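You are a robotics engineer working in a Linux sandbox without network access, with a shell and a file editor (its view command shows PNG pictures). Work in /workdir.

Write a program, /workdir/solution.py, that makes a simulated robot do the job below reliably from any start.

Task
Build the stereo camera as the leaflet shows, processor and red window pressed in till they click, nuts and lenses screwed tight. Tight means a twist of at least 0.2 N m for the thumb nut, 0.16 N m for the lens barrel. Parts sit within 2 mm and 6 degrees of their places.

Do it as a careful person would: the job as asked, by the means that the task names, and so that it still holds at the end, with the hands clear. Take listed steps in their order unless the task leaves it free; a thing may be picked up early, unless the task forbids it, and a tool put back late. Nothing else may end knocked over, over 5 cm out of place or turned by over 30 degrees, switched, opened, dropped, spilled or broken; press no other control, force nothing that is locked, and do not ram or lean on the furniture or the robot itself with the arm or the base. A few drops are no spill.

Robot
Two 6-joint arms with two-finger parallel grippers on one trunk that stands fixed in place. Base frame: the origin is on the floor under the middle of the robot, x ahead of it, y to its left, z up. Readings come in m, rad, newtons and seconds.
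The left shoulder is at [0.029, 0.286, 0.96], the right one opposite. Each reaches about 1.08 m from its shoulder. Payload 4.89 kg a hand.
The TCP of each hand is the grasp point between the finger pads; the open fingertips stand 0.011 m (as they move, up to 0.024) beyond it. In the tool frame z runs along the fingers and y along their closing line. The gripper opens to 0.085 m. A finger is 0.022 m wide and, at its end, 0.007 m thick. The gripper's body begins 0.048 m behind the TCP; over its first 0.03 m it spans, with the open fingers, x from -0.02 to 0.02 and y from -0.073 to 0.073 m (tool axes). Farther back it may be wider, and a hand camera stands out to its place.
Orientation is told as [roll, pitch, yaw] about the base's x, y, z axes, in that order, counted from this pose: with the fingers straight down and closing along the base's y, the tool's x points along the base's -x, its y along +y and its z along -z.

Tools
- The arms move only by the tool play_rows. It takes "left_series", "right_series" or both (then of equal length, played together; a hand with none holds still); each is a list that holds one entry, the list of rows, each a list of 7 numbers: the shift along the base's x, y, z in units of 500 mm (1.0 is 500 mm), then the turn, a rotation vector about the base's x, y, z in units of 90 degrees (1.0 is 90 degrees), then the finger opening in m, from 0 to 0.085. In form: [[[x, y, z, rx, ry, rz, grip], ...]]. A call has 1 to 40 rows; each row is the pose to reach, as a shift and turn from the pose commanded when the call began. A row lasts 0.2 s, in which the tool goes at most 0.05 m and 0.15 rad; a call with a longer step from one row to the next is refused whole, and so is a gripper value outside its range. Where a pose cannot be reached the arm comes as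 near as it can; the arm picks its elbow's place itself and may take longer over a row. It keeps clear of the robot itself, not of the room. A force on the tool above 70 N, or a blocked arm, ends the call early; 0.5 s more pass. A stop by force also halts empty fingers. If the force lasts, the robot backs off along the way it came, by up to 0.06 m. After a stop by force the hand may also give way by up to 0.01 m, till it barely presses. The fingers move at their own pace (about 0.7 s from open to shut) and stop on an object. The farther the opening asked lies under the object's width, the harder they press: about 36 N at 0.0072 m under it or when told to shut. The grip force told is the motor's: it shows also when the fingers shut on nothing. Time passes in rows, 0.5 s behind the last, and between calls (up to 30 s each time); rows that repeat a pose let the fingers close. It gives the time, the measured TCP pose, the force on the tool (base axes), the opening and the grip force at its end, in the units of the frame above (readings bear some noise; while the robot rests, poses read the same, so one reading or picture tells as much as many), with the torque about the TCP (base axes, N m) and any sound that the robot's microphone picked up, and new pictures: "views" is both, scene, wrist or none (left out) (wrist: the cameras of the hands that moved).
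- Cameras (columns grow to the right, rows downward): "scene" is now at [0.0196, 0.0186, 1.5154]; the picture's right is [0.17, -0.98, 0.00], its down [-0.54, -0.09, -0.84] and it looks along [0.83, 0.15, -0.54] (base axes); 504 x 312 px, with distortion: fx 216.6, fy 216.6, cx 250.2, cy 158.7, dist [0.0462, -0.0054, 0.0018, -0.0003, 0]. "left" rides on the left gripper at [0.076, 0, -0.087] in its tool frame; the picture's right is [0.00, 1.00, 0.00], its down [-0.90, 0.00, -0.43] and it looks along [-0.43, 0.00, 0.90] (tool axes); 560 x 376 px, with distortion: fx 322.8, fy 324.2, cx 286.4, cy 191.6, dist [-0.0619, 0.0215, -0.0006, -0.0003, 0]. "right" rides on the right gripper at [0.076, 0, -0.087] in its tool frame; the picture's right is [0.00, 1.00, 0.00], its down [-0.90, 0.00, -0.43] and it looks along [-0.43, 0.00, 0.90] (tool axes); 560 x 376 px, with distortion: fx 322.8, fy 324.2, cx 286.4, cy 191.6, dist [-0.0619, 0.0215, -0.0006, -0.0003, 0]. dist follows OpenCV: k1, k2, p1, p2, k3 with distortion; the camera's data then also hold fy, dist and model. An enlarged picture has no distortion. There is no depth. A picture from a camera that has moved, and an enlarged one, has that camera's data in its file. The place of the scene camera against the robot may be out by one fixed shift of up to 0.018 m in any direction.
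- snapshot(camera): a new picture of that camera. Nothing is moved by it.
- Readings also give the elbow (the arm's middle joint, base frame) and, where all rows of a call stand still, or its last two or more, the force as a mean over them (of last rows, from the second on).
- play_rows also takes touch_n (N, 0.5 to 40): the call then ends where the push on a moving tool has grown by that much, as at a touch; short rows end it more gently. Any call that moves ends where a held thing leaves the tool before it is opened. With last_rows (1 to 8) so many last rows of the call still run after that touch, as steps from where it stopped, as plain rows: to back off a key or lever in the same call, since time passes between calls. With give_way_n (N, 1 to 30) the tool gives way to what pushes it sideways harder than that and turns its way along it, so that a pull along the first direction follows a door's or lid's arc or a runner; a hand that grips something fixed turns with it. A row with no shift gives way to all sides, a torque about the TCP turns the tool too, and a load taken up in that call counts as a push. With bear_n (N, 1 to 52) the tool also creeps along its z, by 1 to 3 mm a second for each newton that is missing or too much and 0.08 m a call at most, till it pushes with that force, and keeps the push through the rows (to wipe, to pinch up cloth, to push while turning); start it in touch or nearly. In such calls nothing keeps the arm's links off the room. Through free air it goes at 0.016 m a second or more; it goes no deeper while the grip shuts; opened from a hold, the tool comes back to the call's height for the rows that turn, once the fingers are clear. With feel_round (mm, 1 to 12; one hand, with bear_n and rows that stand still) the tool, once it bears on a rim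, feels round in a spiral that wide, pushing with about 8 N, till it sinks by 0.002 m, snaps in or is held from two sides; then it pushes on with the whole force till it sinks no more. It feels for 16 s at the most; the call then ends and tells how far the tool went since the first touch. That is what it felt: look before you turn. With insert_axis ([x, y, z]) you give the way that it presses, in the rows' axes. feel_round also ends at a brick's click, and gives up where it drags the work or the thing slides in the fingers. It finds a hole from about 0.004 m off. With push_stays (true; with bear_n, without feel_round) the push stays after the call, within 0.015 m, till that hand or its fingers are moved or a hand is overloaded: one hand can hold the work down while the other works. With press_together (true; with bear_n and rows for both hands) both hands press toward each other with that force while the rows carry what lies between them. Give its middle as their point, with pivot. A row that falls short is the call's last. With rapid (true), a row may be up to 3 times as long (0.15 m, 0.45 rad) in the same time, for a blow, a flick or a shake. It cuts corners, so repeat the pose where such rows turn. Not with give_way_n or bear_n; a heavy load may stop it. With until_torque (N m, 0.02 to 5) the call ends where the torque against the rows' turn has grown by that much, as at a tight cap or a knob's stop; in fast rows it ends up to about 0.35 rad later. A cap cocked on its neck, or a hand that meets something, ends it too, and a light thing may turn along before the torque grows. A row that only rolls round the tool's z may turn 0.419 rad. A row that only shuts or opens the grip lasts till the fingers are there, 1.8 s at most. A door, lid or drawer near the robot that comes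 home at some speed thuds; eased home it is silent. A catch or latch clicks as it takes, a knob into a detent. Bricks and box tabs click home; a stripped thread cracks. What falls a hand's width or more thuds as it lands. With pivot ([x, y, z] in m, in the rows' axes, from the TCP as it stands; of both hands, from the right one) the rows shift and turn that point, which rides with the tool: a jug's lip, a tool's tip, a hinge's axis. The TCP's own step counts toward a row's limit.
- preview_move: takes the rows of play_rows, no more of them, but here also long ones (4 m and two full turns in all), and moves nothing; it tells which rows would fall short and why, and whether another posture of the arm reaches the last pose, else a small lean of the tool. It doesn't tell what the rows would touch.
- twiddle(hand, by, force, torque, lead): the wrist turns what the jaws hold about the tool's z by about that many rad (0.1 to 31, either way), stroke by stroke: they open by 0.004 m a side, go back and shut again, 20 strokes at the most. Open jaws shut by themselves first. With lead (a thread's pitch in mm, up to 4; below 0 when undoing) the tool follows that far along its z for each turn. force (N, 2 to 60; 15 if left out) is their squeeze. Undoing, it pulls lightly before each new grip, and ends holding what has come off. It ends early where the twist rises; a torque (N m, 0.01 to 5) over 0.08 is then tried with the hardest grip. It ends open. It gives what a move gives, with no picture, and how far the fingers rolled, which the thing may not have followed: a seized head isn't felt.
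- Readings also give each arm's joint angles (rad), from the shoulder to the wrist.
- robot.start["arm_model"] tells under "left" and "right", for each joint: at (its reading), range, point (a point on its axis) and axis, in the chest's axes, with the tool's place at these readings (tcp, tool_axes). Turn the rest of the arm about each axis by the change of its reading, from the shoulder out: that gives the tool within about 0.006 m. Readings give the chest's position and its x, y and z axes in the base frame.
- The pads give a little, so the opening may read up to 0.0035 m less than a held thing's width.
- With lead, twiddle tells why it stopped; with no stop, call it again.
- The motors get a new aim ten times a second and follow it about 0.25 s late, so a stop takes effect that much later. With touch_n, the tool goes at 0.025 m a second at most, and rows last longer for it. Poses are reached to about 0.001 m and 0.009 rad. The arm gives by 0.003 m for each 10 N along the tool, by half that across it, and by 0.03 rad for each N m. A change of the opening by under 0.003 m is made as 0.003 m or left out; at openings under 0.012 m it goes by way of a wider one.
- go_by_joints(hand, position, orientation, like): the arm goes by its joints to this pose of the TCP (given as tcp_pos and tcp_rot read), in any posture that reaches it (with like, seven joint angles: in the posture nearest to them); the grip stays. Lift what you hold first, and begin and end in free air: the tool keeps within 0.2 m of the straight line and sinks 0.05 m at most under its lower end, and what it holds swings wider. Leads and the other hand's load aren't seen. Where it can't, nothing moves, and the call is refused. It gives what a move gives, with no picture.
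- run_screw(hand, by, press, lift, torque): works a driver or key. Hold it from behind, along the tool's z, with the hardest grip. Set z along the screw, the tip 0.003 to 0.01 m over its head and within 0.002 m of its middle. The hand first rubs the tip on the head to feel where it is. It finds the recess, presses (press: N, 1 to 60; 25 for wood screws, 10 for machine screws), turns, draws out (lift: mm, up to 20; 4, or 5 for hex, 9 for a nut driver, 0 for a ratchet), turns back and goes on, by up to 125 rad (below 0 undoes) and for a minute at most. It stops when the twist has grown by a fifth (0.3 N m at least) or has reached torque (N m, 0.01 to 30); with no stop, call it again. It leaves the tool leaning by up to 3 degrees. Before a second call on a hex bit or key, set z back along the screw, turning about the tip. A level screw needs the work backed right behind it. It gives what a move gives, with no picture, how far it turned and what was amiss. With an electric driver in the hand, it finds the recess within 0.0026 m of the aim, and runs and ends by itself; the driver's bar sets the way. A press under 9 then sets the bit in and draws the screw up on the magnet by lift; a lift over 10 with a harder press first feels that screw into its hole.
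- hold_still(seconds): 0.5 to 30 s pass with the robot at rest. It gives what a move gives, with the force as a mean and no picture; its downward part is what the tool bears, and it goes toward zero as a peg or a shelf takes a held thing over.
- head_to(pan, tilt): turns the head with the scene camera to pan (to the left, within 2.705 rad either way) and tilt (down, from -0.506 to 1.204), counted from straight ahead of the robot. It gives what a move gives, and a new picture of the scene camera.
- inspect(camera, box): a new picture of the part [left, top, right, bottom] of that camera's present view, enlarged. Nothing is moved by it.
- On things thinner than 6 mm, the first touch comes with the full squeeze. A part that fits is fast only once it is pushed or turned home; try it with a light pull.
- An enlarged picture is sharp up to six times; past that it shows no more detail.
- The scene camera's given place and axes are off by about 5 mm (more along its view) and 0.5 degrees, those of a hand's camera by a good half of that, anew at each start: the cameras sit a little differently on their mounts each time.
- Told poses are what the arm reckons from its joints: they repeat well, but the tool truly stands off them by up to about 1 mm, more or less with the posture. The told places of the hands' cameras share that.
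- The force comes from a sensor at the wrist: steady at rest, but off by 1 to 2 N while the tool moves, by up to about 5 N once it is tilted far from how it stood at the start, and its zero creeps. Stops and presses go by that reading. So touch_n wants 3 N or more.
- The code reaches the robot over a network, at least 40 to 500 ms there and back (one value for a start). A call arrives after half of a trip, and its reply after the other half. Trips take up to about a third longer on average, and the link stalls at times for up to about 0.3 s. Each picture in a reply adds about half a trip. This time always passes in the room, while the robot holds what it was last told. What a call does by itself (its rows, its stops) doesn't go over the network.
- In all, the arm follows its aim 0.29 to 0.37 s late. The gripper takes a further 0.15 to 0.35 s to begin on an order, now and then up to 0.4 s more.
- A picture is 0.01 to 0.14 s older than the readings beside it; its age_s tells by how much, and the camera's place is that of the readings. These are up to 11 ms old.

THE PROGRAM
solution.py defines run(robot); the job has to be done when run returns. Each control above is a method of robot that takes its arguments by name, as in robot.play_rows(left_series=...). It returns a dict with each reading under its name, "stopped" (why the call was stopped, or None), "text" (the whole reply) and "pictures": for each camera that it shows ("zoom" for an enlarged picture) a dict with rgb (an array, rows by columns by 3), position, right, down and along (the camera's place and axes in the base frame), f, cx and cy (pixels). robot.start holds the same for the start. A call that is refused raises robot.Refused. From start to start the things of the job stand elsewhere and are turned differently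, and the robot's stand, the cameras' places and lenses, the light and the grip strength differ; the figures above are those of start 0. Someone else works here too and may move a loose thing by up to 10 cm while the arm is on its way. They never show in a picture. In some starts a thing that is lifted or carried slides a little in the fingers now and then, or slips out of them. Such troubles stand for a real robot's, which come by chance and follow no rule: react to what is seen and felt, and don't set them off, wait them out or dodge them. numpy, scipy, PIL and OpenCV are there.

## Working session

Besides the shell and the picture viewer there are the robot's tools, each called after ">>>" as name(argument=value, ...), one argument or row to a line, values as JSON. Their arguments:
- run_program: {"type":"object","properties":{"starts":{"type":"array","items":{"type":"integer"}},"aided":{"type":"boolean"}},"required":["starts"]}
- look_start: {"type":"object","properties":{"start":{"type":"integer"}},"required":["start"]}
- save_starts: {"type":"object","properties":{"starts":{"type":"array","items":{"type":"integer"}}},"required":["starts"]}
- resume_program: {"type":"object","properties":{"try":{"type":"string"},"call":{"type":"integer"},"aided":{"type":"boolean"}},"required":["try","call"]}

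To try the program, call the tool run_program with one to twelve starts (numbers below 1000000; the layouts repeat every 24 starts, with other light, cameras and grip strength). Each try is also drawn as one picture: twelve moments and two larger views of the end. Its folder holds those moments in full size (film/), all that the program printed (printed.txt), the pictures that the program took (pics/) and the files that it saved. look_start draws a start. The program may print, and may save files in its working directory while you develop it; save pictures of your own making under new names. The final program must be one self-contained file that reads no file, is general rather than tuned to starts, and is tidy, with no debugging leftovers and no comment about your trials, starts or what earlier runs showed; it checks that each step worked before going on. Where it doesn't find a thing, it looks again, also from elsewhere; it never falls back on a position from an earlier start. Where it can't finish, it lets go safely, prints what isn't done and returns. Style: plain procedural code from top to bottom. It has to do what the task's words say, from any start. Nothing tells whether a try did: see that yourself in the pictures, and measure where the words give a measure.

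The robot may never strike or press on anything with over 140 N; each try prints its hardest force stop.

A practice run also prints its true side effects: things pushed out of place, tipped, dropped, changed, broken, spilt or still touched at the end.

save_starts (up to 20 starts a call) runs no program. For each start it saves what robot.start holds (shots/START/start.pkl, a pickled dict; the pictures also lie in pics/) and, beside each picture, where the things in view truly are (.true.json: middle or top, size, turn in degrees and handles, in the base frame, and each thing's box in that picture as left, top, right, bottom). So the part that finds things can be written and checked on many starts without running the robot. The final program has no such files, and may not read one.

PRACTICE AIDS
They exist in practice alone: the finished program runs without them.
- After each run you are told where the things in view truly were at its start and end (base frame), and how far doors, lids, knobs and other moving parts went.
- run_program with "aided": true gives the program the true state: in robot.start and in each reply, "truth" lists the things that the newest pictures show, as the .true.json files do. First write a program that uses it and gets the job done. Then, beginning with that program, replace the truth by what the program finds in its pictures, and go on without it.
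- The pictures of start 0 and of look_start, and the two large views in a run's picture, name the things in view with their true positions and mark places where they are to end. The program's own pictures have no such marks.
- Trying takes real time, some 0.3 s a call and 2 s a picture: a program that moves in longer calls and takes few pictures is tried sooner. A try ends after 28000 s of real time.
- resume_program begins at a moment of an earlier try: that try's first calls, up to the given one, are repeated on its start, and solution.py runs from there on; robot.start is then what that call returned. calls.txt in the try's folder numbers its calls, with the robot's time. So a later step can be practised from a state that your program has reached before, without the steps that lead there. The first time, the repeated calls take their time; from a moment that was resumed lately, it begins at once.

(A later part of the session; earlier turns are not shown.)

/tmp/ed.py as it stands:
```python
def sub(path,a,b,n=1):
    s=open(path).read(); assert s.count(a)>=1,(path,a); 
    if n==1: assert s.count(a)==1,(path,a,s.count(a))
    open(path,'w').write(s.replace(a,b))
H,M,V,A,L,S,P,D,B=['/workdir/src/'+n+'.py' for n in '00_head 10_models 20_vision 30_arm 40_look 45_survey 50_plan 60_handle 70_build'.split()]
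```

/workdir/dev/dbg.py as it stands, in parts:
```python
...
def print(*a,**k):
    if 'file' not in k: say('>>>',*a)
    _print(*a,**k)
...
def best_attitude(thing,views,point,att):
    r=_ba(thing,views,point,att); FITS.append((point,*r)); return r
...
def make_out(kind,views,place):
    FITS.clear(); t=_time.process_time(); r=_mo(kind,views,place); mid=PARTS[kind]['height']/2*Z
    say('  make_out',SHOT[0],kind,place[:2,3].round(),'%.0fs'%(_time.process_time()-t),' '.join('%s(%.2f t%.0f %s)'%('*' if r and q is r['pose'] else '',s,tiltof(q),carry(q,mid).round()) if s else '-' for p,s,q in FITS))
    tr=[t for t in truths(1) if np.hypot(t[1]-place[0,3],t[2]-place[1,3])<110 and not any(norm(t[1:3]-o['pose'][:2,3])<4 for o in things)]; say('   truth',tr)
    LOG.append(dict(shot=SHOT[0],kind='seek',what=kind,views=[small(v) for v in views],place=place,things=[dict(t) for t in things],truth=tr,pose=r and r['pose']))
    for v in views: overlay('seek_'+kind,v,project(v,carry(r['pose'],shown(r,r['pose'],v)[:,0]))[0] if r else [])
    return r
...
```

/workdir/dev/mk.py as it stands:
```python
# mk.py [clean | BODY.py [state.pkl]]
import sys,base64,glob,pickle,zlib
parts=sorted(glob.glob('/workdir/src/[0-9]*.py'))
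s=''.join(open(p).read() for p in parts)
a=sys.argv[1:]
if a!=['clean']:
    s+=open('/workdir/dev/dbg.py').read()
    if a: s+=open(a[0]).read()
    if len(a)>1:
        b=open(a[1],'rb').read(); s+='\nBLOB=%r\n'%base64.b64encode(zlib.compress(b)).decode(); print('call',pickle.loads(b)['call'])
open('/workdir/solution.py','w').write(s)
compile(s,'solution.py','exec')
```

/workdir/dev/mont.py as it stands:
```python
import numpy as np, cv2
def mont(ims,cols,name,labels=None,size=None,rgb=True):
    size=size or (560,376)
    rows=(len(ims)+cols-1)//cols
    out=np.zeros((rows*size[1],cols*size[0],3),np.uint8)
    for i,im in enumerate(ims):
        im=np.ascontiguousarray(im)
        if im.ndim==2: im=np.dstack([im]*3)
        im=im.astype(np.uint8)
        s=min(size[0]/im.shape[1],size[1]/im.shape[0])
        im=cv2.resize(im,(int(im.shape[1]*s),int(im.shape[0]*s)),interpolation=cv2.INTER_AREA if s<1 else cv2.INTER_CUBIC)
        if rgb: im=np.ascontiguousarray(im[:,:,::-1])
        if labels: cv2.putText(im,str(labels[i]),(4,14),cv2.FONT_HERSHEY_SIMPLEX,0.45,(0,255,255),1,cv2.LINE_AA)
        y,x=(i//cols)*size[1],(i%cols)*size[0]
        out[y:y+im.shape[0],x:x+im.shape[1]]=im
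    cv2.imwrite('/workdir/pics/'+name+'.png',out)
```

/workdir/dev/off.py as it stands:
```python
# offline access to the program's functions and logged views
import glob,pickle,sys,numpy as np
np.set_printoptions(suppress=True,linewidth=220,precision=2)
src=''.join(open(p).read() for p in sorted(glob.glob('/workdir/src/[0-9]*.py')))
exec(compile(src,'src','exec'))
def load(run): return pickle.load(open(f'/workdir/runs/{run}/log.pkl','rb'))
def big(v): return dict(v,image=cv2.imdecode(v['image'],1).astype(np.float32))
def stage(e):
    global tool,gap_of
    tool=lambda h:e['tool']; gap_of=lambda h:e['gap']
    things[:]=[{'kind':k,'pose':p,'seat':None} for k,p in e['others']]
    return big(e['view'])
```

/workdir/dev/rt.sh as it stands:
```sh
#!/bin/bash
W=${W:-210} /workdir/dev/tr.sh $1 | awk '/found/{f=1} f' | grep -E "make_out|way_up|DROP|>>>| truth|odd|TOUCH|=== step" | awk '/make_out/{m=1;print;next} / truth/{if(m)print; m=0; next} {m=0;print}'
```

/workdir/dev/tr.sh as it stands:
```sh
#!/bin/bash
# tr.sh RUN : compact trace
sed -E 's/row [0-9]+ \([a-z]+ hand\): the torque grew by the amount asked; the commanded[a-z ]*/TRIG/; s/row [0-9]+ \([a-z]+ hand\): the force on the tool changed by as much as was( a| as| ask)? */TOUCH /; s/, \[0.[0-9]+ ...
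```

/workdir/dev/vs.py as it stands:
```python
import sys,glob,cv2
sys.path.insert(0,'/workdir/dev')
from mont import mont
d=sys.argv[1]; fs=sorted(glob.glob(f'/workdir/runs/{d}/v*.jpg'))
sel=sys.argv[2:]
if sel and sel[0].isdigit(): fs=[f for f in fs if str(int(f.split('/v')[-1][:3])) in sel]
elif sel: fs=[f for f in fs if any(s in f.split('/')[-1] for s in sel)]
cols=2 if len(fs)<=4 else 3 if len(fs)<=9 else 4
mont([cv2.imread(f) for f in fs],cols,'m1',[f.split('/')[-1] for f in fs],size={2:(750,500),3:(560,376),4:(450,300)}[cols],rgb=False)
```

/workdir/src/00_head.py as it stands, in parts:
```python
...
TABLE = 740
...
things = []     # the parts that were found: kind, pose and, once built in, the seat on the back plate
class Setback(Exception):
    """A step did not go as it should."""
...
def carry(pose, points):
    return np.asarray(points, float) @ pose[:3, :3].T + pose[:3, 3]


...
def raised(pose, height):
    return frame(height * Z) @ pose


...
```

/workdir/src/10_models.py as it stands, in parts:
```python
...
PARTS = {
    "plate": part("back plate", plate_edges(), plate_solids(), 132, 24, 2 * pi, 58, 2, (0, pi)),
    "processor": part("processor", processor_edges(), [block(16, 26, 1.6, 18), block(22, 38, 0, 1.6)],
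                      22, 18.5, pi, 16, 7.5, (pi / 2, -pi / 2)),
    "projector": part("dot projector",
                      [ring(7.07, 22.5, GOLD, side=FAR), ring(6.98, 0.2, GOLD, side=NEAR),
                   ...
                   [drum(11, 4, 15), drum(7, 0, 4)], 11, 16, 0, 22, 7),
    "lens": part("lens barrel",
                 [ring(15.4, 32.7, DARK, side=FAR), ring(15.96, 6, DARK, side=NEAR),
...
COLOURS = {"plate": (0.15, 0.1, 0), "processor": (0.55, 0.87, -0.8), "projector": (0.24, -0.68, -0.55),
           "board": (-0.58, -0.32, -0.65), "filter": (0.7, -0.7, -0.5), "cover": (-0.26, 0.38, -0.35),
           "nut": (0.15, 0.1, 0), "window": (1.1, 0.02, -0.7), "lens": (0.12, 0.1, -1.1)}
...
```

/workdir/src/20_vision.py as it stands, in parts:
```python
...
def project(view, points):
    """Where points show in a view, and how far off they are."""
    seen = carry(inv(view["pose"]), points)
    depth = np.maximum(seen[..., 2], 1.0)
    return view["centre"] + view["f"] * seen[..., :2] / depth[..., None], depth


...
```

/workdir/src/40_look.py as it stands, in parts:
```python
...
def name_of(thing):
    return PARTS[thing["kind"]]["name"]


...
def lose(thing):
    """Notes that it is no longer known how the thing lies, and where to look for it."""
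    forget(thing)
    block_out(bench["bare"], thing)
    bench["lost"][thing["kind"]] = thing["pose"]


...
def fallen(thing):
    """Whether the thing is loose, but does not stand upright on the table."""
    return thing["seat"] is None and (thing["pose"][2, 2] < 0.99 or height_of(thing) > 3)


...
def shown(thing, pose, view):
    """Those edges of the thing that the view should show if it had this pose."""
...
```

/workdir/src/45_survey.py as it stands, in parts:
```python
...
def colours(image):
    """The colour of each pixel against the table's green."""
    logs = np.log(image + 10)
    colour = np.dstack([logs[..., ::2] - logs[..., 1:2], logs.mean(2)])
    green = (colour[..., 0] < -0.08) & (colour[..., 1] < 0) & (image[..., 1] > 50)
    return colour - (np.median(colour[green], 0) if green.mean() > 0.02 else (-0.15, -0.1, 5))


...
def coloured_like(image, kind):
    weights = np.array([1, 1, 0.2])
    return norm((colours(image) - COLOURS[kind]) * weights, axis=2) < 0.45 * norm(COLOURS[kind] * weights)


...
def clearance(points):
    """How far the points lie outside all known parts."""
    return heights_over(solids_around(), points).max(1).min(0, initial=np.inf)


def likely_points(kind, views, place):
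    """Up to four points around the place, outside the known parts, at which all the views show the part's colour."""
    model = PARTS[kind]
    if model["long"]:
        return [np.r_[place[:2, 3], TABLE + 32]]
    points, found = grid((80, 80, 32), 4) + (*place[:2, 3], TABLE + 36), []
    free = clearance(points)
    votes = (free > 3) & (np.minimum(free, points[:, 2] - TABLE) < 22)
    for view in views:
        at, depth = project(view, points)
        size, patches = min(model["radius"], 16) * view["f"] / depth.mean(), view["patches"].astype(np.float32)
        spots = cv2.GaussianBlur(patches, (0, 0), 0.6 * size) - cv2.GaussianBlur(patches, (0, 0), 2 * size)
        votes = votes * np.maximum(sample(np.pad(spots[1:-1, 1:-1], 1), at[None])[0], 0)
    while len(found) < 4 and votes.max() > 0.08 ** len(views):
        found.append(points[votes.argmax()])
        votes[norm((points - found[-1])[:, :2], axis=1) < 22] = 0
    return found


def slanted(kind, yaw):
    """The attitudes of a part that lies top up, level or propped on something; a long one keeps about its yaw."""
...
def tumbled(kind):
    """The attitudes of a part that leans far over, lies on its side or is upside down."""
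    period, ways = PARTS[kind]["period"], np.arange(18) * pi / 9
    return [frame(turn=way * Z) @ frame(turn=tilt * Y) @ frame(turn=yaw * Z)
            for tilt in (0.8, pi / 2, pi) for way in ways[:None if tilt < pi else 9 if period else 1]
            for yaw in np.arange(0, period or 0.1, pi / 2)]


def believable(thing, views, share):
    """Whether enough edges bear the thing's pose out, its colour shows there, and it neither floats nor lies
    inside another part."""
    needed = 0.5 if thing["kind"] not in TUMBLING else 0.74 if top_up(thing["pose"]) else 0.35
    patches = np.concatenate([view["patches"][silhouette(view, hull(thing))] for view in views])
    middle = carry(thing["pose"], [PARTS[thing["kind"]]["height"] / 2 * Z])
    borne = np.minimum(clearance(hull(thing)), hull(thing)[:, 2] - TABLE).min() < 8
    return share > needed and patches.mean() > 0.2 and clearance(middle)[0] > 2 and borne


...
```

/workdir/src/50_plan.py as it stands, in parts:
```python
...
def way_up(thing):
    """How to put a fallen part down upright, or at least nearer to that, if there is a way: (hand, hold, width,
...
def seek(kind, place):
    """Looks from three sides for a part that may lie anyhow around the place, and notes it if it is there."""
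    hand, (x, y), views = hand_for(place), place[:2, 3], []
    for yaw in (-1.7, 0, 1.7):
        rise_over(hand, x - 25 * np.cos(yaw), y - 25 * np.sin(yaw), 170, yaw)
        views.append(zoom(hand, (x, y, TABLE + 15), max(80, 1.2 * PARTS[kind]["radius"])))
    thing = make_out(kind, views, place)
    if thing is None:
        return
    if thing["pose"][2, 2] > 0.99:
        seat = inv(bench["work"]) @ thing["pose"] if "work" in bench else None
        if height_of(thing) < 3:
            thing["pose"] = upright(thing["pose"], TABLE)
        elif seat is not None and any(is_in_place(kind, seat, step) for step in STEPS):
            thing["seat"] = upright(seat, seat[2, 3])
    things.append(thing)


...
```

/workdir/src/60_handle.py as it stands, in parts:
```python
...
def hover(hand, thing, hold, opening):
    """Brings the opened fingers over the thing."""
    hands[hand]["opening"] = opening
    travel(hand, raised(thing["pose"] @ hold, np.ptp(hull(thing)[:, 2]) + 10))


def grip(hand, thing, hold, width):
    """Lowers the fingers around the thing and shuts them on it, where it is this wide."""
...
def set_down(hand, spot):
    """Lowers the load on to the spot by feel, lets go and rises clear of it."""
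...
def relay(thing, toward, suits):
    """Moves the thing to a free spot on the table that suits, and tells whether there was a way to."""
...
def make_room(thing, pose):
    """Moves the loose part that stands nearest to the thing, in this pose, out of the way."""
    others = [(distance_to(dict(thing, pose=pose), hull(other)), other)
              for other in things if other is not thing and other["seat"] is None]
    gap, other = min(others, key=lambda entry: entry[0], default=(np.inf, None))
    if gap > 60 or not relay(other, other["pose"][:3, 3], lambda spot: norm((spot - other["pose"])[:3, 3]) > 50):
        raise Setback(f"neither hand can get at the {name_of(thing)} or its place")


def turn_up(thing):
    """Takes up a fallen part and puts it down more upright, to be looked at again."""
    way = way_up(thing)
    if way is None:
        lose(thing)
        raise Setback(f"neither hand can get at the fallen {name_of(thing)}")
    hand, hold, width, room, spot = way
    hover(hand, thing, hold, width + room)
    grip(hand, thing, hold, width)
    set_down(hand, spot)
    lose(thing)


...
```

```bash
cd /workdir; W=230 dev/tr.sh 036_start25 | sed -n '/c223\] make_out/,/c242\] make_out/p' | cut -c1-200; python3 dev/vs.py 036_start25 21 22 23 44 45 46 56 57 58
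```

```text
[ 509 c223] make_out 56 window [775. 97.] 8s - *(0.48 t86 [781. 97. 751.])
[ 509 c223] truth [('sensor bo', 816, 43, 761, 51, 10), ('projector', 780, 97, 751, 21, 90)]
[ 509 c223] way_up window left tilt 86 -> 99 tool z [ 0.24 0.11 -0.96] [-0. -0.23 -0.97] opening (np.float64(22.0), 16) spot [720. 172.09 753.3 ] 2s
[ 532 c228] set_down ('left', ([720. , 172.09]), '-29')
[ 540 c230] left {} p [726.5 175.9 832.7] F [ 0.1 -1.1 -0.9] T [0.15 0.02 0.01] gap 0.0/19 row 24 (left hand): the held thing left the tool; the commanded pose load [ -46.81 -100.67 72.91] roll 1.36
[ 540 c230] let_go p [726.5 175.9 832.7] F [ 0.1 -1.1 -0.9] T [0.15 0.02 0.01] gap 0.0/19 row 24 (left hand): the held thing left the tool; the commanded pose load [ -46.81 -100.67 72.91]
[ 542 c231] left {} p [726. 176. 833.] F [ 0. -0.9 -1. ] T [ 0.11 -0.01 0.01] gap 38.0/0 thud, thud roll 1.36
[ 542 c231] forget window [724.2 163.03 812.91]
[ 542 c231] >>> Setback the red window slipped out of the fingers
[ 542 c231] take_stock 
[ 548 c234] see 59 plate share 0.87 n 364 d [-0.03 -0.29 0.09] [ 0.1 0.02 -0.04] at [823.3 113.39 740.09]
[ 551 c235] look_around ('left', ([664.5, 162.3, 999.9]))
[ 551 c236] truth [('back plat', 824, 114, 752, -92, 0), ('sensor bo', 690, 430, 747, 9, 0), ('filter ce', 951, 180, 747, -95, 0), ('front cov', 987, -105, 757, 82, 0), ('thumb nut', 1026, 198, 747, -
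[ 564 c242] make_out 60 window [724. 163.] 2s 
```

View /workdir/pics/m1.png

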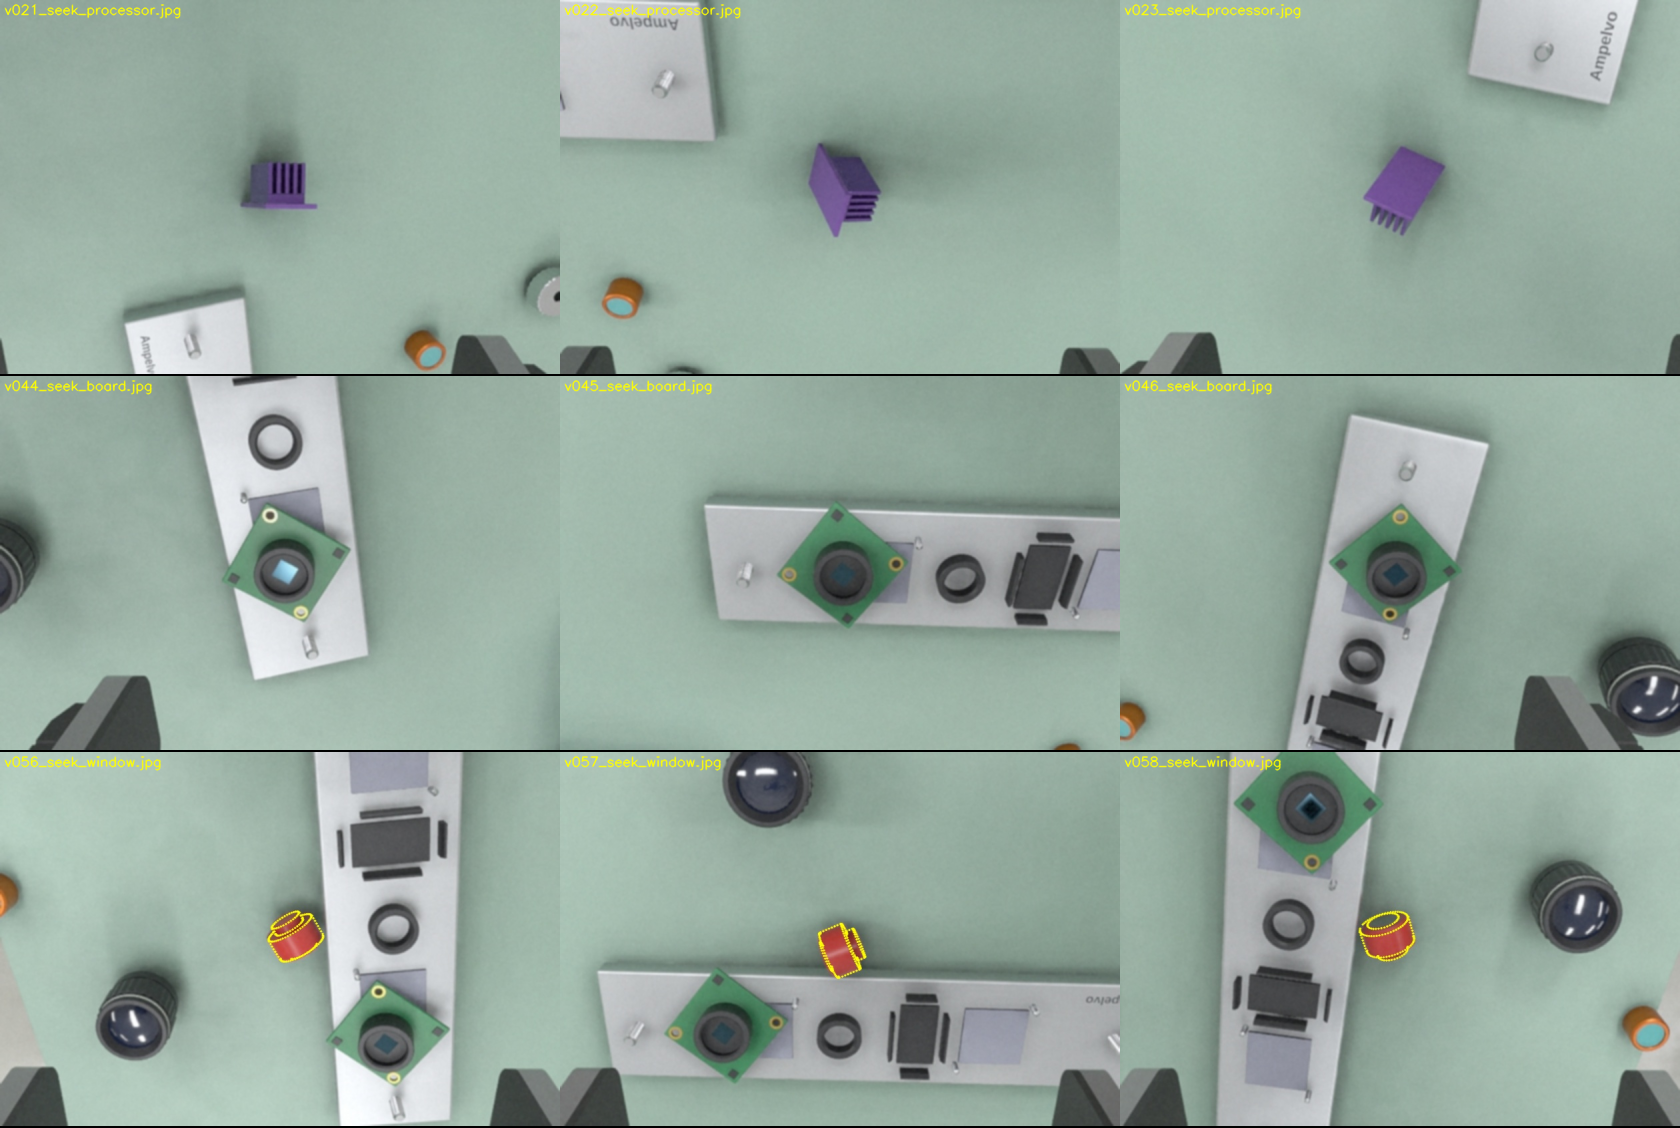

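```bash
cd /workdir; export OMP_NUM_THREADS=1 OPENBLAS_NUM_THREADS=1; cat > /tmp/t7.py <<'E'
exec(open('/workdir/dev/off.py').read())
e=[e for e in load('036_start25') if e.get('shot')==44][0]
things[:]=e['things']; views=[big(v) for v in e['views']]
ims=[]
for v in views:
    p=coloured_like(v['image'],'board'); c=colours(v['image'])
    o=v['image'].astype(np.uint8).copy(); o[p]=(255,0,0); ims.append(o)
    at=project(v,np.array([816+17,43,761.]))[0].astype(int); print(c[at[1],at[0]],p.mean())
cv2.imwrite('pics/m1.png',np.hstack(ims)[:,:,::-1])
E
python3 /tmp/t7.py
```

```text
[-0.15 -0.12 -0.36] 0.0004333333333333333
[-0.05 -0.01 -1.06] 0.020242857142857142
[-0.36 -0.21 -0.56] 0.01722857142857143
```

View /workdir/pics/m1.png

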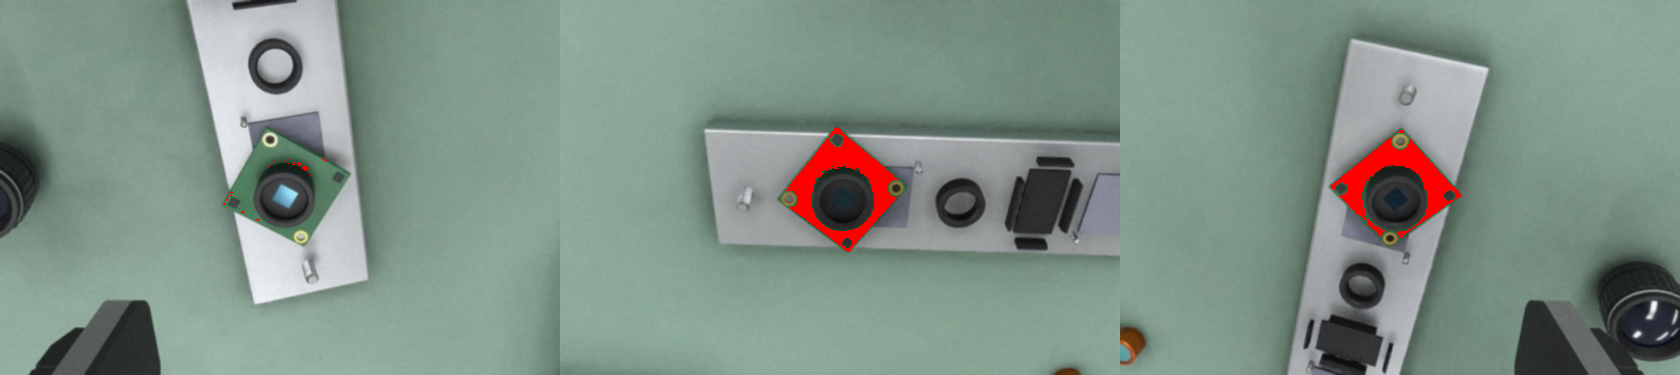

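```bash
cd /workdir; export OMP_NUM_THREADS=1 OPENBLAS_NUM_THREADS=1; cat > /tmp/e3.py <<'E'
exec(open('/tmp/ed.py').read())
sub(S,'''    weights = np.array([1, 1, 0.2])
    return norm((colours(image) - COLOURS[kind]) * weights, axis=2) < 0.45 * norm(COLOURS[kind] * weights)
''','''    """Which pixels have the part's colour, which glare may have paled."""
    seen, known = (np.multiply(colour, (1, 1, 0.2)) for colour in (colours(image), COLOURS[kind]))
    expected = np.clip(seen @ known / (known @ known), 0.6, 1)[..., None] * known
    return norm(seen - expected, axis=2) < 0.45 * norm(expected, axis=2)
''')
sub(S,"at[None])[0], 0)","at[None])[0], 0.02)")
sub(S,"at which all the views show","at which the views show")
sub(S,"for tilt in (0.8, pi / 2, pi) for way in ways[:None if tilt < pi else 9 if period else 1]","for tilt in (0.8, 1.83 if period else pi / 2, pi) for way in ways[:18 if tilt < pi else 9 if period else 1]")
sub(D,'''    way = way_up(thing)
    if way is None:
        lose(thing)
        raise Setback(f"neither hand can get at the fallen {name_of(thing)}")
    hand, hold, width, room, spot = way
    hover(hand, thing, hold, width + room)
    grip(hand, thing, hold, width)
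    set_down(hand, spot)
    lose(thing)
''','''    way = way_up(thing)
    if way is None:
        make_room(thing, thing["pose"])
    else:
        hand, hold, width, room, spot = way
        hover(hand, thing, hold, width + room)
        grip(hand, thing, hold, width)
        set_down(hand, spot)
    lose(thing)
''')
sub(D,'''    """Takes up a fallen part and puts it down more upright, to be looked at again."""''','''    """Puts a fallen part down more upright, or first makes room to get at it. It is then to be looked at again."""''')
sub(D,'''    """Moves the loose part that stands nearest to the thing, in this pose, out of the way."""
    others = [(distance_to(dict(thing, pose=pose), hull(other)), other)
              for other in things if other is not thing and other["seat"] is None]
    gap, other = min(others, key=lambda entry: entry[0], default=(np.inf, None))
    if gap > 60 or not relay(other, other["pose"][:3, 3], lambda spot: norm((spot - other["pose"])[:3, 3]) > 50):
        raise Setback(f"neither hand can get at the {name_of(thing)} or its place")
''','''    """Moves one of the loose parts that stand next to the thing, in this pose, out of the way."""
    there = dict(thing, pose=pose)
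    for gap, other in cheapest((distance_to(there, hull(other)), other) for other in things
                               if other is not thing and other["seat"] is None and not fallen(other)):
        if gap < 60 and relay(other, other["pose"][:3, 3], lambda spot: distance_to(there, [spot[:3, 3]]) > 80):
            return
    if fallen(thing):
        lose(thing)
    raise Setback(f"neither hand can get at the {name_of(thing)} or its place")
''')
E
python3 /tmp/e3.py; cat > dev/t_seek.py <<'E'
exec(open('/workdir/dev/off.py').read())
import time
NAMES={'processor':'processor','projector':'dot proje','board':'sensor bo','filter':'filter ce','nut':'thumb nut','window':'projector','lens':'lens barr','cover':'front cov','plate':'back plat'}
part,parts=map(int,sys.argv[1:3]); n=0
for run in sys.argv[3:]:
  for d in sorted(glob.glob(f'/workdir/runs/{run}*')):
    for e in load(d.split('/')[-1]):
        if e['kind']!='seek': continue
        n+=1
        if n%parts!=part: continue
        things[:]=e['things']; views=[big(v) for v in e['views']]; k=e['what']; t=time.process_time()
        r=make_out(k,views,e['place']); tr=[x[1:] for x in e['truth'] if x[0]==NAMES[k]]
        got=r and (*carry(r['pose'],PARTS[k]['height']/2*Z).round().astype(int).tolist(),int(np.degrees(np.arccos(np.clip(r['pose'][2,2],-1,1)))))
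        ok=(not r and not tr) or bool(r) and any(norm(np.subtract(got[:3],x[:3]))<3.5 and abs(got[3]-x[4])<9 for x in tr)
        print('ok ' if ok else 'BAD',d[-11:],e['shot'],k,got,tr,'%.0fs'%(time.process_time()-t),flush=True)
E
(timeout 570 python3 dev/t_seek.py 0 2 036 035 034 > /tmp/s0.txt &  timeout 570 python3 dev/t_seek.py 1 2 036 035 034 > /tmp/s1.txt; wait); sort -k2,2 -k3,3n /tmp/s0.txt /tmp/s1.txt
```

```text
ok  036_start25 21 processor (876, 296, 755, 109) [(876, 296, 755, -13, 109)] 77s
ok  036_start25 24 processor (876, 296, 755, 109) [(876, 296, 755, -13, 109)] 79s
ok  036_start25 28 processor (760, 326, 750, 0) [(759, 326, 749, -179, 0)] 80s
ok  036_start25 34 projector (816, 91, 771, 0) [(815, 91, 770, -157, 0)] 3s
ok  036_start25 38 projector (720, 260, 752, 0) [(719, 259, 752, -55, 0)] 4s
ok  036_start25 44 board (817, 44, 761, 10) [(816, 43, 761, 51, 10)] 10s
ok  036_start25 56 window (781, 97, 751, 86) [(780, 97, 751, 21, 90)] 8s
ok  036_start25 60 window None [] 3s
ok  036_start25 67 lens (737, 92, 756, 88) [(736, 92, 756, 57, 90)] 42s
ok  036_start25 72 lens (737, 92, 757, 88) [(736, 92, 756, 57, 90)] 38s
ok  036_start25 75 lens (737, 92, 757, 89) [(736, 92, 756, 57, 90)] 40s
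ok  036_start25 80 lens (737, 92, 757, 88) [(736, 92, 756, 57, 90)] 37s
ok  036_start25 83 lens (737, 92, 757, 89) [(736, 92, 756, 57, 90)] 42s
ok  036_start27 18 processor (891, 286, 748, 104) [(890, 286, 750, -163, 100)] 84s
ok  036_start27 22 processor (699, 260, 748, 100) [(699, 260, 750, -90, 100)] 84s
ok  036_start27 25 processor (699, 260, 748, 100) [(699, 260, 750, -90, 100)] 83s
ok  036_start27 29 processor (720, 342, 749, 1) [(720, 342, 749, -90, 0)] 8s
ok  036_start27 36 projector (745, 56, 747, 88) [(746, 56, 747, 85, 90)] 8s
ok  036_start27 40 projector (680, 261, 751, 1) [(679, 261, 752, -139, 0)] 4s
ok  036_start27 47 board (836, 75, 752, 18) [(836, 75, 754, -6, 18)] 11s
ok  036_start27 51 board (681, 179, 746, 0) [(681, 179, 747, 91, 0)] 7s
ok  036_start27 68 nut (642, 319, 746, 178) [(642, 319, 747, -117, 180)] 25s
ok  036_start27 72 nut (800, 338, 752, 90) [(800, 338, 753, -1, 90)] 20s
ok  036_start27 75 nut (800, 338, 752, 90) [(800, 338, 753, -1, 90)] 27s
ok  036_start27 79 nut (881, 321, 746, 1) [(880, 322, 747, -124, 0)] 4s
ok  036_start27 86 window (836, -83, 748, 86) [(835, -82, 751, 99, 90)] 8s
ok  036_start27 90 window (700, -233, 745, 0) [(700, -234, 748, -102, 0)] 2s
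ok  036_start27 97 lens (785, 511, 755, 179) [(784, 511, 756, 66, 180)] 30s
ok  036_start27 101 lens (798, 402, 756, 89) [(798, 402, 756, -180, 90)] 43s
ok  036_start27 104 lens (798, 402, 755, 89) [(798, 402, 756, -180, 90)] 39s
ok  036_start27 108 lens (780, 499, 755, 0) [(780, 499, 756, 50, 0)] 38s
ok  036_start28 26 board (836, 48, 752, 16) [(836, 48, 753, 174, 16)] 7s
ok  036_start28 30 board (640, 160, 747, 0) [(640, 159, 747, -90, 0)] 15s
ok  036_start28 53 cover (831, 92, 768, 15) [(832, 92, 768, -81, 16)] 24s
ok  036_start28 60 cover (940, 300, 756, 0) [(940, 300, 757, 90, 0)] 24s
BAD 036_start27 61 nut (688, 380, 748, 33) [(689, 379, 747, 101, 180)] 10s
BAD 036_start27 65 nut (642, 319, 742, 0) [(642, 319, 747, -117, 180)] 25s
```

```bash
cd /workdir; export OMP_NUM_THREADS=1 OPENBLAS_NUM_THREADS=1; cat > /tmp/t8.py <<'E'
exec(open('/workdir/dev/off.py').read())
for e in load('036_start27'):
    if e['kind']=='seek' and e['what']=='nut':
        things[:]=e['things']; views=[big(v) for v in e['views']]; k='nut'
        views=[dict(v,patches=coloured_like(v['image'],k)) for v in views]
        p=likely_points(k,views,e['place'])[0]; th={'kind':k,'seat':None}
        print(e['shot'],[x[1:] for x in e['truth']])
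        for att in (slanted(k,0),tumbled(k),tumbled(k)[-1:]):
            s,q=best_attitude(th,views,p,att)
            if s: print('   %.2f'%s,sum(len(shown(th,q,v)) for v in views),carry(q,7.5*Z),'tilt %.0f'%np.degrees(np.arccos(q[2,2])),'low %.1f'%(hull(dict(th,pose=q))[:,2].min()-740))
            else: print('   -')
E
python3 /tmp/t8.py; python3 dev/vs.py 036_start27 61 62 63 65 66 67 79 80 81; W=200 dev/rt.sh 036_start27 | sed -n '/DROP nut/,/nut recovered/p'
```

```text
61 [(689, 379, 747, 101, 180)]
   -
   0.41 409 [687.77 380.16 747.95] tilt 34 low -2.8
   0.35 535 [691.46 378.68 736.79] tilt 174 low -11.8
65 [(642, 319, 747, -117, 180)]
   0.74 227 [641.94 319.13 741.82] tilt 1 low -5.8
   0.64 536 [641.93 319.01 745.91] tilt 179 low -1.7
   0.64 536 [641.93 319.01 745.91] tilt 179 low -1.7
68 [(642, 319, 747, -117, 180)]
   -
   -
   -
72 [(800, 338, 753, -1, 90)]
   -
   -
   -
75 [(800, 338, 753, -1, 90)]
   -
   -
   -
79 [(880, 322, 747, -124, 0)]
   0.97 233 [880.71 321.39 746.19] tilt 2 low -1.6
   0.95 230 [880.64 321.39 746.23] tilt 3 low -1.6
   -
[ 648 c236] === DROP nut False [734.08 424.14 786.36]
[ 660 c244] odd [[688.0, 379.0]]
[ 676 c250] make_out 61 nut [688. 379.] 9s - *(0.40 t34 [688. 380. 748.])
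[ 676 c250] truth [('thumb nut', 689, 379, 747, 101, 180)]
[ 676 c250] way_up nut left tilt 34 -> 0 tool z [-0.11 0.09 -0.99] [ 0. 0.44 -0.9 ] opening (np.float64(25.6), 16) spot [640. 320. 740.] 2s
[ 715 c259] left {'touch_n': 4} p [640.4 317.5 773.8] F [-0.7 -0.6 2.2] T [-0.02 -0.14 -0.06] gap 25.9/27 TOUCH load [-175.68 -154.06 5.41] roll 1.71
[ 715 c259] let_go p [640.4 317.5 773.8] F [-0.7 -0.6 2.2] T [-0.02 -0.14 -0.06] gap 25.9/27 TOUCH load [-175.68 -154.06 5.41]
[ 727 c266] odd [[640.0, 319.0]]
[ 743 c272] make_out 65 nut [640. 319.] 25s *(0.75 t1 [642. 319. 742.]) (0.66 t179 [642. 319. 746.]) - - - - - -
[ 743 c272] truth [('thumb nut', 642, 319, 747, -117, 180)]
[ 786 c278] make_out 68 nut [640. 320.] 24s - - - *(0.63 t178 [642. 319. 746.]) - - - -
[ 786 c278] truth [('thumb nut', 642, 319, 747, -117, 180)]
[ 786 c278] way_up nut left tilt 178 -> 99 tool z [-0.77 -0.44 -0.45] [ 0. 0.34 -0.94] opening (np.float64(25.6), 16) spot [800. 332.58 755.08] 1s
[ 837 c287] left {'touch_n': 4} p [800.1 327.2 770.1] F [-1.3 -0.5 1.9] T [-0.02 -0.22 -0.08] gap 25.7/26 TOUCH load [-188.21 5.75 13.98] roll 1.63
[ 837 c287] let_go p [800.1 327.2 770.1] F [-1.3 -0.5 1.9] T [-0.02 -0.22 -0.08] gap 25.7/26 TOUCH load [-188.21 5.75 13.98]
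[ 849 c294] odd [[801.0, 337.0]]
[ 866 c300] make_out 72 nut [801. 337.] 17s - - - *(0.57 t91 [800. 338. 752.]) - -
[ 866 c300] truth [('thumb nut', 800, 338, 753, -1, 90)]
[ 901 c306] make_out 75 nut [800. 333.] 18s - - - *(0.54 t91 [800. 338. 752.]) - -
[ 901 c306] truth [('thumb nut', 800, 338, 753, -1, 90)]
[ 901 c306] way_up nut left tilt 91 -> 0 tool z [-0.01 -0.42 -0.91] [-0. -0.91 -0.41] opening (np.float64(25.6), 16) spot [880. 320. 740.] 3s
[ 954 c315] left {'touch_n': 4} p [880. 336.3 763.6] F [-1.7 2.3 -0.6] T [-0.31 -0.22 0.23] gap 25.7/27 TOUCH load [-176.08 85.84 0.08] roll 0.89
[ 954 c315] let_go p [880. 336.3 763.6] F [-1.7 2.3 -0.6] T [-0.31 -0.22 0.23] gap 25.7/27 TOUCH load [-176.08 85.84 0.08]
[ 985 c328] make_out 79 nut [880. 321.] 5s *(0.98 t1 [881. 321. 746.])
[ 985 c328] truth [('thumb nut', 880, 322, 747, -124, 0)]
[ 985 c328] >>> nut recovered
```

View /workdir/pics/m1.png

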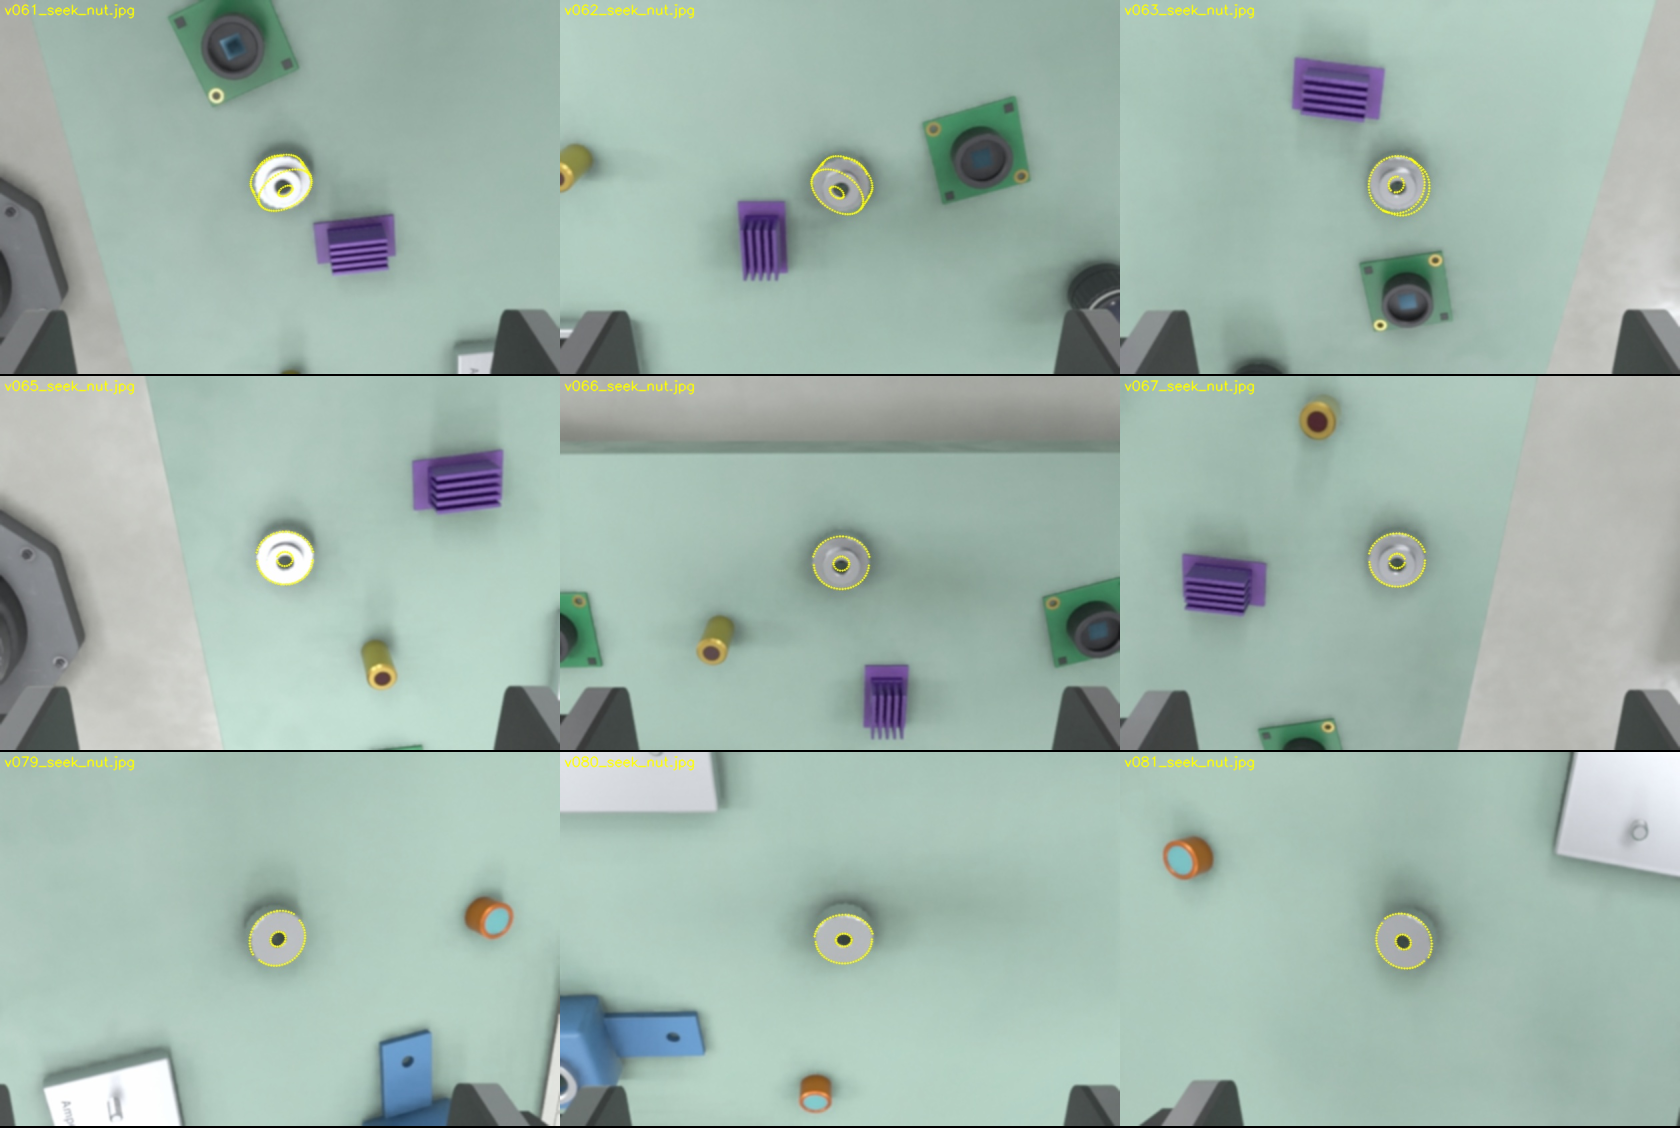

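```bash
cd /workdir; export OMP_NUM_THREADS=1 OPENBLAS_NUM_THREADS=1; cat > /tmp/e4.py <<'E'
exec(open('/tmp/ed.py').read())
sub(S,'''    borne = np.minimum(clearance(hull(thing)), hull(thing)[:, 2] - TABLE).min() < 8
''','''    lowest = hull(thing)[:, 2].min() - TABLE
    borne = lowest > -4.5 and min(lowest, clearance(hull(thing)).min()) < 8
''')
sub(S,'''and it neither floats nor lies
    inside another part."""''','''and it neither floats nor is sunk
    into the table or another part."""''')
sub(P,'''    if thing is None:
        return
    if thing["pose"][2, 2] > 0.99:''','''    if thing is None:
        return
    thing["pose"] = raised(thing["pose"], max(0, TABLE - hull(thing)[:, 2].min()))
    if thing["pose"][2, 2] > 0.99:''')
E
python3 /tmp/e4.py; sed -i 's/^SEED=0/SEED=1/' dev/b_rec.py; python3 dev/mk.py dev/b_rec.py
```

```text
(no output)
```

>>> run_program(
  starts=[26,29,30,32],
  aided=true,
)

```text
start 26: the program ran to its end; ended at 868 s after 329 calls; force stops 0; side effects: none; picture: runs/037_start26/film.png
truly, at the start (base frame, m): back plate middle [0.776, 0.258, 0.752], turned 79.0 degrees; sensor board middle [0.678, 0.325, 0.747], turned 118.0 degrees; filter cell middle [0.707, 0.445, 0.747], turned 59.0 degrees; sensor board middle [0.647, -0.24, 0.747], turned 7.0 degrees; filter cell middle [0.654, 0.175, 0.747], turned -49.0 degrees; dot projector middle [0.726, -0.173, 0.752], turned -31.0 degrees; front cover middle [0.911, 0.097, 0.757], turned 88.0 degrees; processor module middle [0.857, 0.429, 0.749], turned -100.0 degrees; thumb nut middle [0.911, 0.327, 0.747], turned 56.0 degrees; thumb nut middle [0.762, -0.217, 0.747], turned 82.0 degrees; projector window middle [0.711, -0.001, 0.748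], turned -56.0 degrees; lens barrel middle [0.92, 0.434, 0.756], turned -161.0 degrees; lens barrel middle [0.647, 0.048, 0.756], turned -138.0 degrees
truly, at the end (base frame, m): back plate middle [0.776, 0.258, 0.752], turned 79.0 degrees; sensor board middle [0.68, 0.321, 0.747], turned -135.0 degrees; filter cell middle [0.707, 0.445, 0.747], turned 59.0 degrees; sensor board middle [0.647, -0.24, 0.747], turned 7.0 degrees; filter cell middle [0.717, 0.157, 0.747], turned -158.0 degrees; dot projector middle [0.86, 0.26, 0.752], turned 58.0 degrees; front cover middle [0.94, 0.28, 0.757], turned 75.0 degrees; processor module middle [0.66, 0.24, 0.749], turned 90.0 degrees; thumb nut middle [0.862, 0.412, 0.747], turned 38.0 degrees; thumb nut middle [0.762, -0.217, 0.747], turned 82.0 degrees; projector window middle [0.678, 0.014, 0.748], turned -52.0 degrees; lens barrel middle [0.888, 0.426, 0.756], turned -156.0 degrees; lens barrel middle [0.647, 0.048, 0.756], turned -138.0 degrees
processor recovered
projector recovered
board recovered
filter recovered
Setback in drop the thumb nut is not where it was
nut recovered
window recovered
lens recovered
Setback the front cover slipped out of the fingers
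cover recovered

start 29: the program ran to its end; ended at 1140 s after 403 calls; force stops 0; side effects: none; picture: runs/037_start29/film.png
truly, at the start (base frame, m): back plate middle [0.819, 0.032, 0.752], turned 104.0 degrees; sensor board middle [0.775, 0.216, 0.747], turned -73.0 degrees; filter cell middle [0.716, 0.177, 0.747], turned -149.0 degrees; sensor board middle [0.661, 0.078, 0.747], turned -149.0 degrees; filter cell middle [0.698, -0.11, 0.747], turned -167.0 degrees; dot projector middle [0.705, -0.238, 0.752], turned -163.0 degrees; front cover middle [0.951, 0.183, 0.757], turned -102.0 degrees; processor module middle [0.659, 0.164, 0.749], turned 31.0 degrees; thumb nut middle [0.647, 0.236, 0.747], turned -47.0 degrees; thumb nut middle [0.801, -0.259, 0.747], turned -161.0 degrees; projector window middle [0.653, -0.035, 0.748], turned 174.0 degrees; lens barrel middle [0.83, 0.372, 0.756], turned 98.0 degrees; lens barrel middle [0.837, -0.169, 0.756], turned -30.0 degrees
truly, at the end (base frame, m): back plate middle [0.819, 0.032, 0.752], turned 104.0 degrees; sensor board middle [0.8, 0.26, 0.747], turned 90.0 degrees; filter cell middle [0.716, 0.177, 0.747], turned -149.0 degrees; sensor board middle [0.661, 0.078, 0.747], turned -149.0 degrees; dot projector middle [0.705, -0.238, 0.752], turned -163.0 degrees; front cover middle [0.951, 0.183, 0.757], turned -102.0 degrees; processor module middle [0.741, -0.181, 0.749], turned 90.0 degrees; thumb nut middle [0.7, 0.26, 0.747], turned 160.0 degrees; thumb nut middle [0.801, -0.259, 0.747], turned -161.0 degrees; projector window middle [0.721, -0.002, 0.748], turned 173.0 degrees; lens barrel middle [0.83, 0.372, 0.756], turned 98.0 degrees; lens barrel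 middle [0.66, -0.3, 0.756], turned 44.0 degrees; wooden sleeve middle [0.815, 0.645, 0.808], turned -90.0 degrees
processor recovered
projector recovered
board recovered
filter recovered
nut recovered
Setback in drop the red window is not where it was
window recovered
lens recovered
cover recovered

start 30: the program ran to its end; ended at 1101 s after 412 calls; force stops 0; side effects: none; picture: runs/037_start30/film.png
truly, at the start (base frame, m): back plate middle [0.783, 0.018, 0.752], turned -88.0 degrees; sensor board middle [0.651, 0.042, 0.747], turned 81.0 degrees; filter cell middle [0.679, -0.034, 0.747], turned 136.0 degrees; sensor board middle [0.905, -0.154, 0.747], turned -175.0 degrees; filter cell middle [0.64, -0.336, 0.747], turned -24.0 degrees; dot projector middle [0.902, -0.246, 0.752], turned 157.0 degrees; front cover middle [0.924, 0.094, 0.757], turned 102.0 degrees; processor module middle [0.661, 0.202, 0.749], turned 20.0 degrees; thumb nut middle [0.783, 0.342, 0.747], turned 54.0 degrees; thumb nut middle [0.683, -0.246, 0.747], turned 68.0 degrees; projector window middle [0.651, -0.156, 0.748], turned 137.0 degrees; lens barrel middle [0.916, 0.268, 0.756], turned -84.0 degrees; lens barrel middle [0.748, -0.191, 0.756], turned -23.0 degrees
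truly, at the end (base frame, m): back plate middle [0.785, 0.017, 0.752], turned -88.0 degrees; sensor board middle [0.68, 0.161, 0.747], turned -120.0 degrees; filter cell middle [0.633, -0.004, 0.747], turned 141.0 degrees; sensor board middle [0.905, -0.154, 0.747], turned -175.0 degrees; filter cell middle [0.64, -0.336, 0.747], turned -24.0 degrees; dot projector middle [0.996, -0.243, 0.752], turned 145.0 degrees; front cover middle [0.924, 0.094, 0.757], turned 102.0 degrees; processor module middle [0.72, 0.243, 0.749], turned -90.0 degrees; thumb nut middle [0.783, 0.342, 0.747], turned 54.0 degrees; thumb nut middle [0.68, 0.06, 0.747], turned -56.0 degrees; projector window middle [0.8, 0.22, 0.748], turned 125.0 degrees; lens barrel middle [0.68, -0.123, 0.756], turned 1.0 degrees; lens barrel middle [0.748, -0.191, 0.756], turned -23.0 degrees
processor recovered
projector recovered
board recovered
filter recovered
Setback the fingers missed the thumb nut
nut recovered
window recovered
lens NOT recovered
cover recovered

start 32: the program ran to its end; ended at 751 s after 313 calls; force stops 0; side effects: none; picture: runs/037_start32/film.png
truly, at the start (base frame, m): back plate middle [0.792, 0.059, 0.752], turned 88.0 degrees; sensor board middle [0.796, 0.304, 0.747], turned 91.0 degrees; filter cell middle [0.782, 0.248, 0.747], turned -80.0 degrees; sensor board middle [0.712, 0.049, 0.747], turned -76.0 degrees; filter cell middle [0.932, -0.123, 0.747], turned 160.0 degrees; dot projector middle [0.761, -0.114, 0.752], turned -24.0 degrees; front cover middle [0.965, 0.091, 0.757], turned -69.0 degrees; processor module middle [0.897, 0.279, 0.749], turned 116.0 degrees; thumb nut middle [0.86, 0.164, 0.747], turned 69.0 degrees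; thumb nut middle [0.873, -0.124, 0.747], turned -145.0 degrees; projector window middle [0.817, -0.293, 0.748], turned 47.0 degrees; lens barrel middle [0.77, 0.415, 0.756], turned 31.0 degrees; lens barrel middle [0.714, -0.063, 0.756], turned 150.0 degrees
truly, at the end (base frame, m): back plate middle [0.792, 0.06, 0.752], turned 88.0 degrees; sensor board middle [0.7, 0.219, 0.747], turned 180.0 degrees; filter cell middle [0.782, 0.248, 0.747], turned -80.0 degrees; sensor board middle [0.712, 0.051, 0.747], turned -77.0 degrees; filter cell middle [0.932, -0.123, 0.747], turned 160.0 degrees; front cover middle [0.965, 0.091, 0.757], turned -69.0 degrees; processor module middle [0.844, 0.255, 0.749], turned 116.0 degrees; thumb nut middle [0.72, 0.32, 0.747], turned 148.0 degrees; lens barrel middle [0.722, 0.395, 0.756], turned 37.0 degrees; lens barrel middle [0.714, -0.063, 0.756], turned 150.0 degrees
processor recovered
projector recovered
board recovered
filter recovered
nut recovered
window recovered
Setback in drop the lens barrel is not where it was
lens recovered
cover recovered
```

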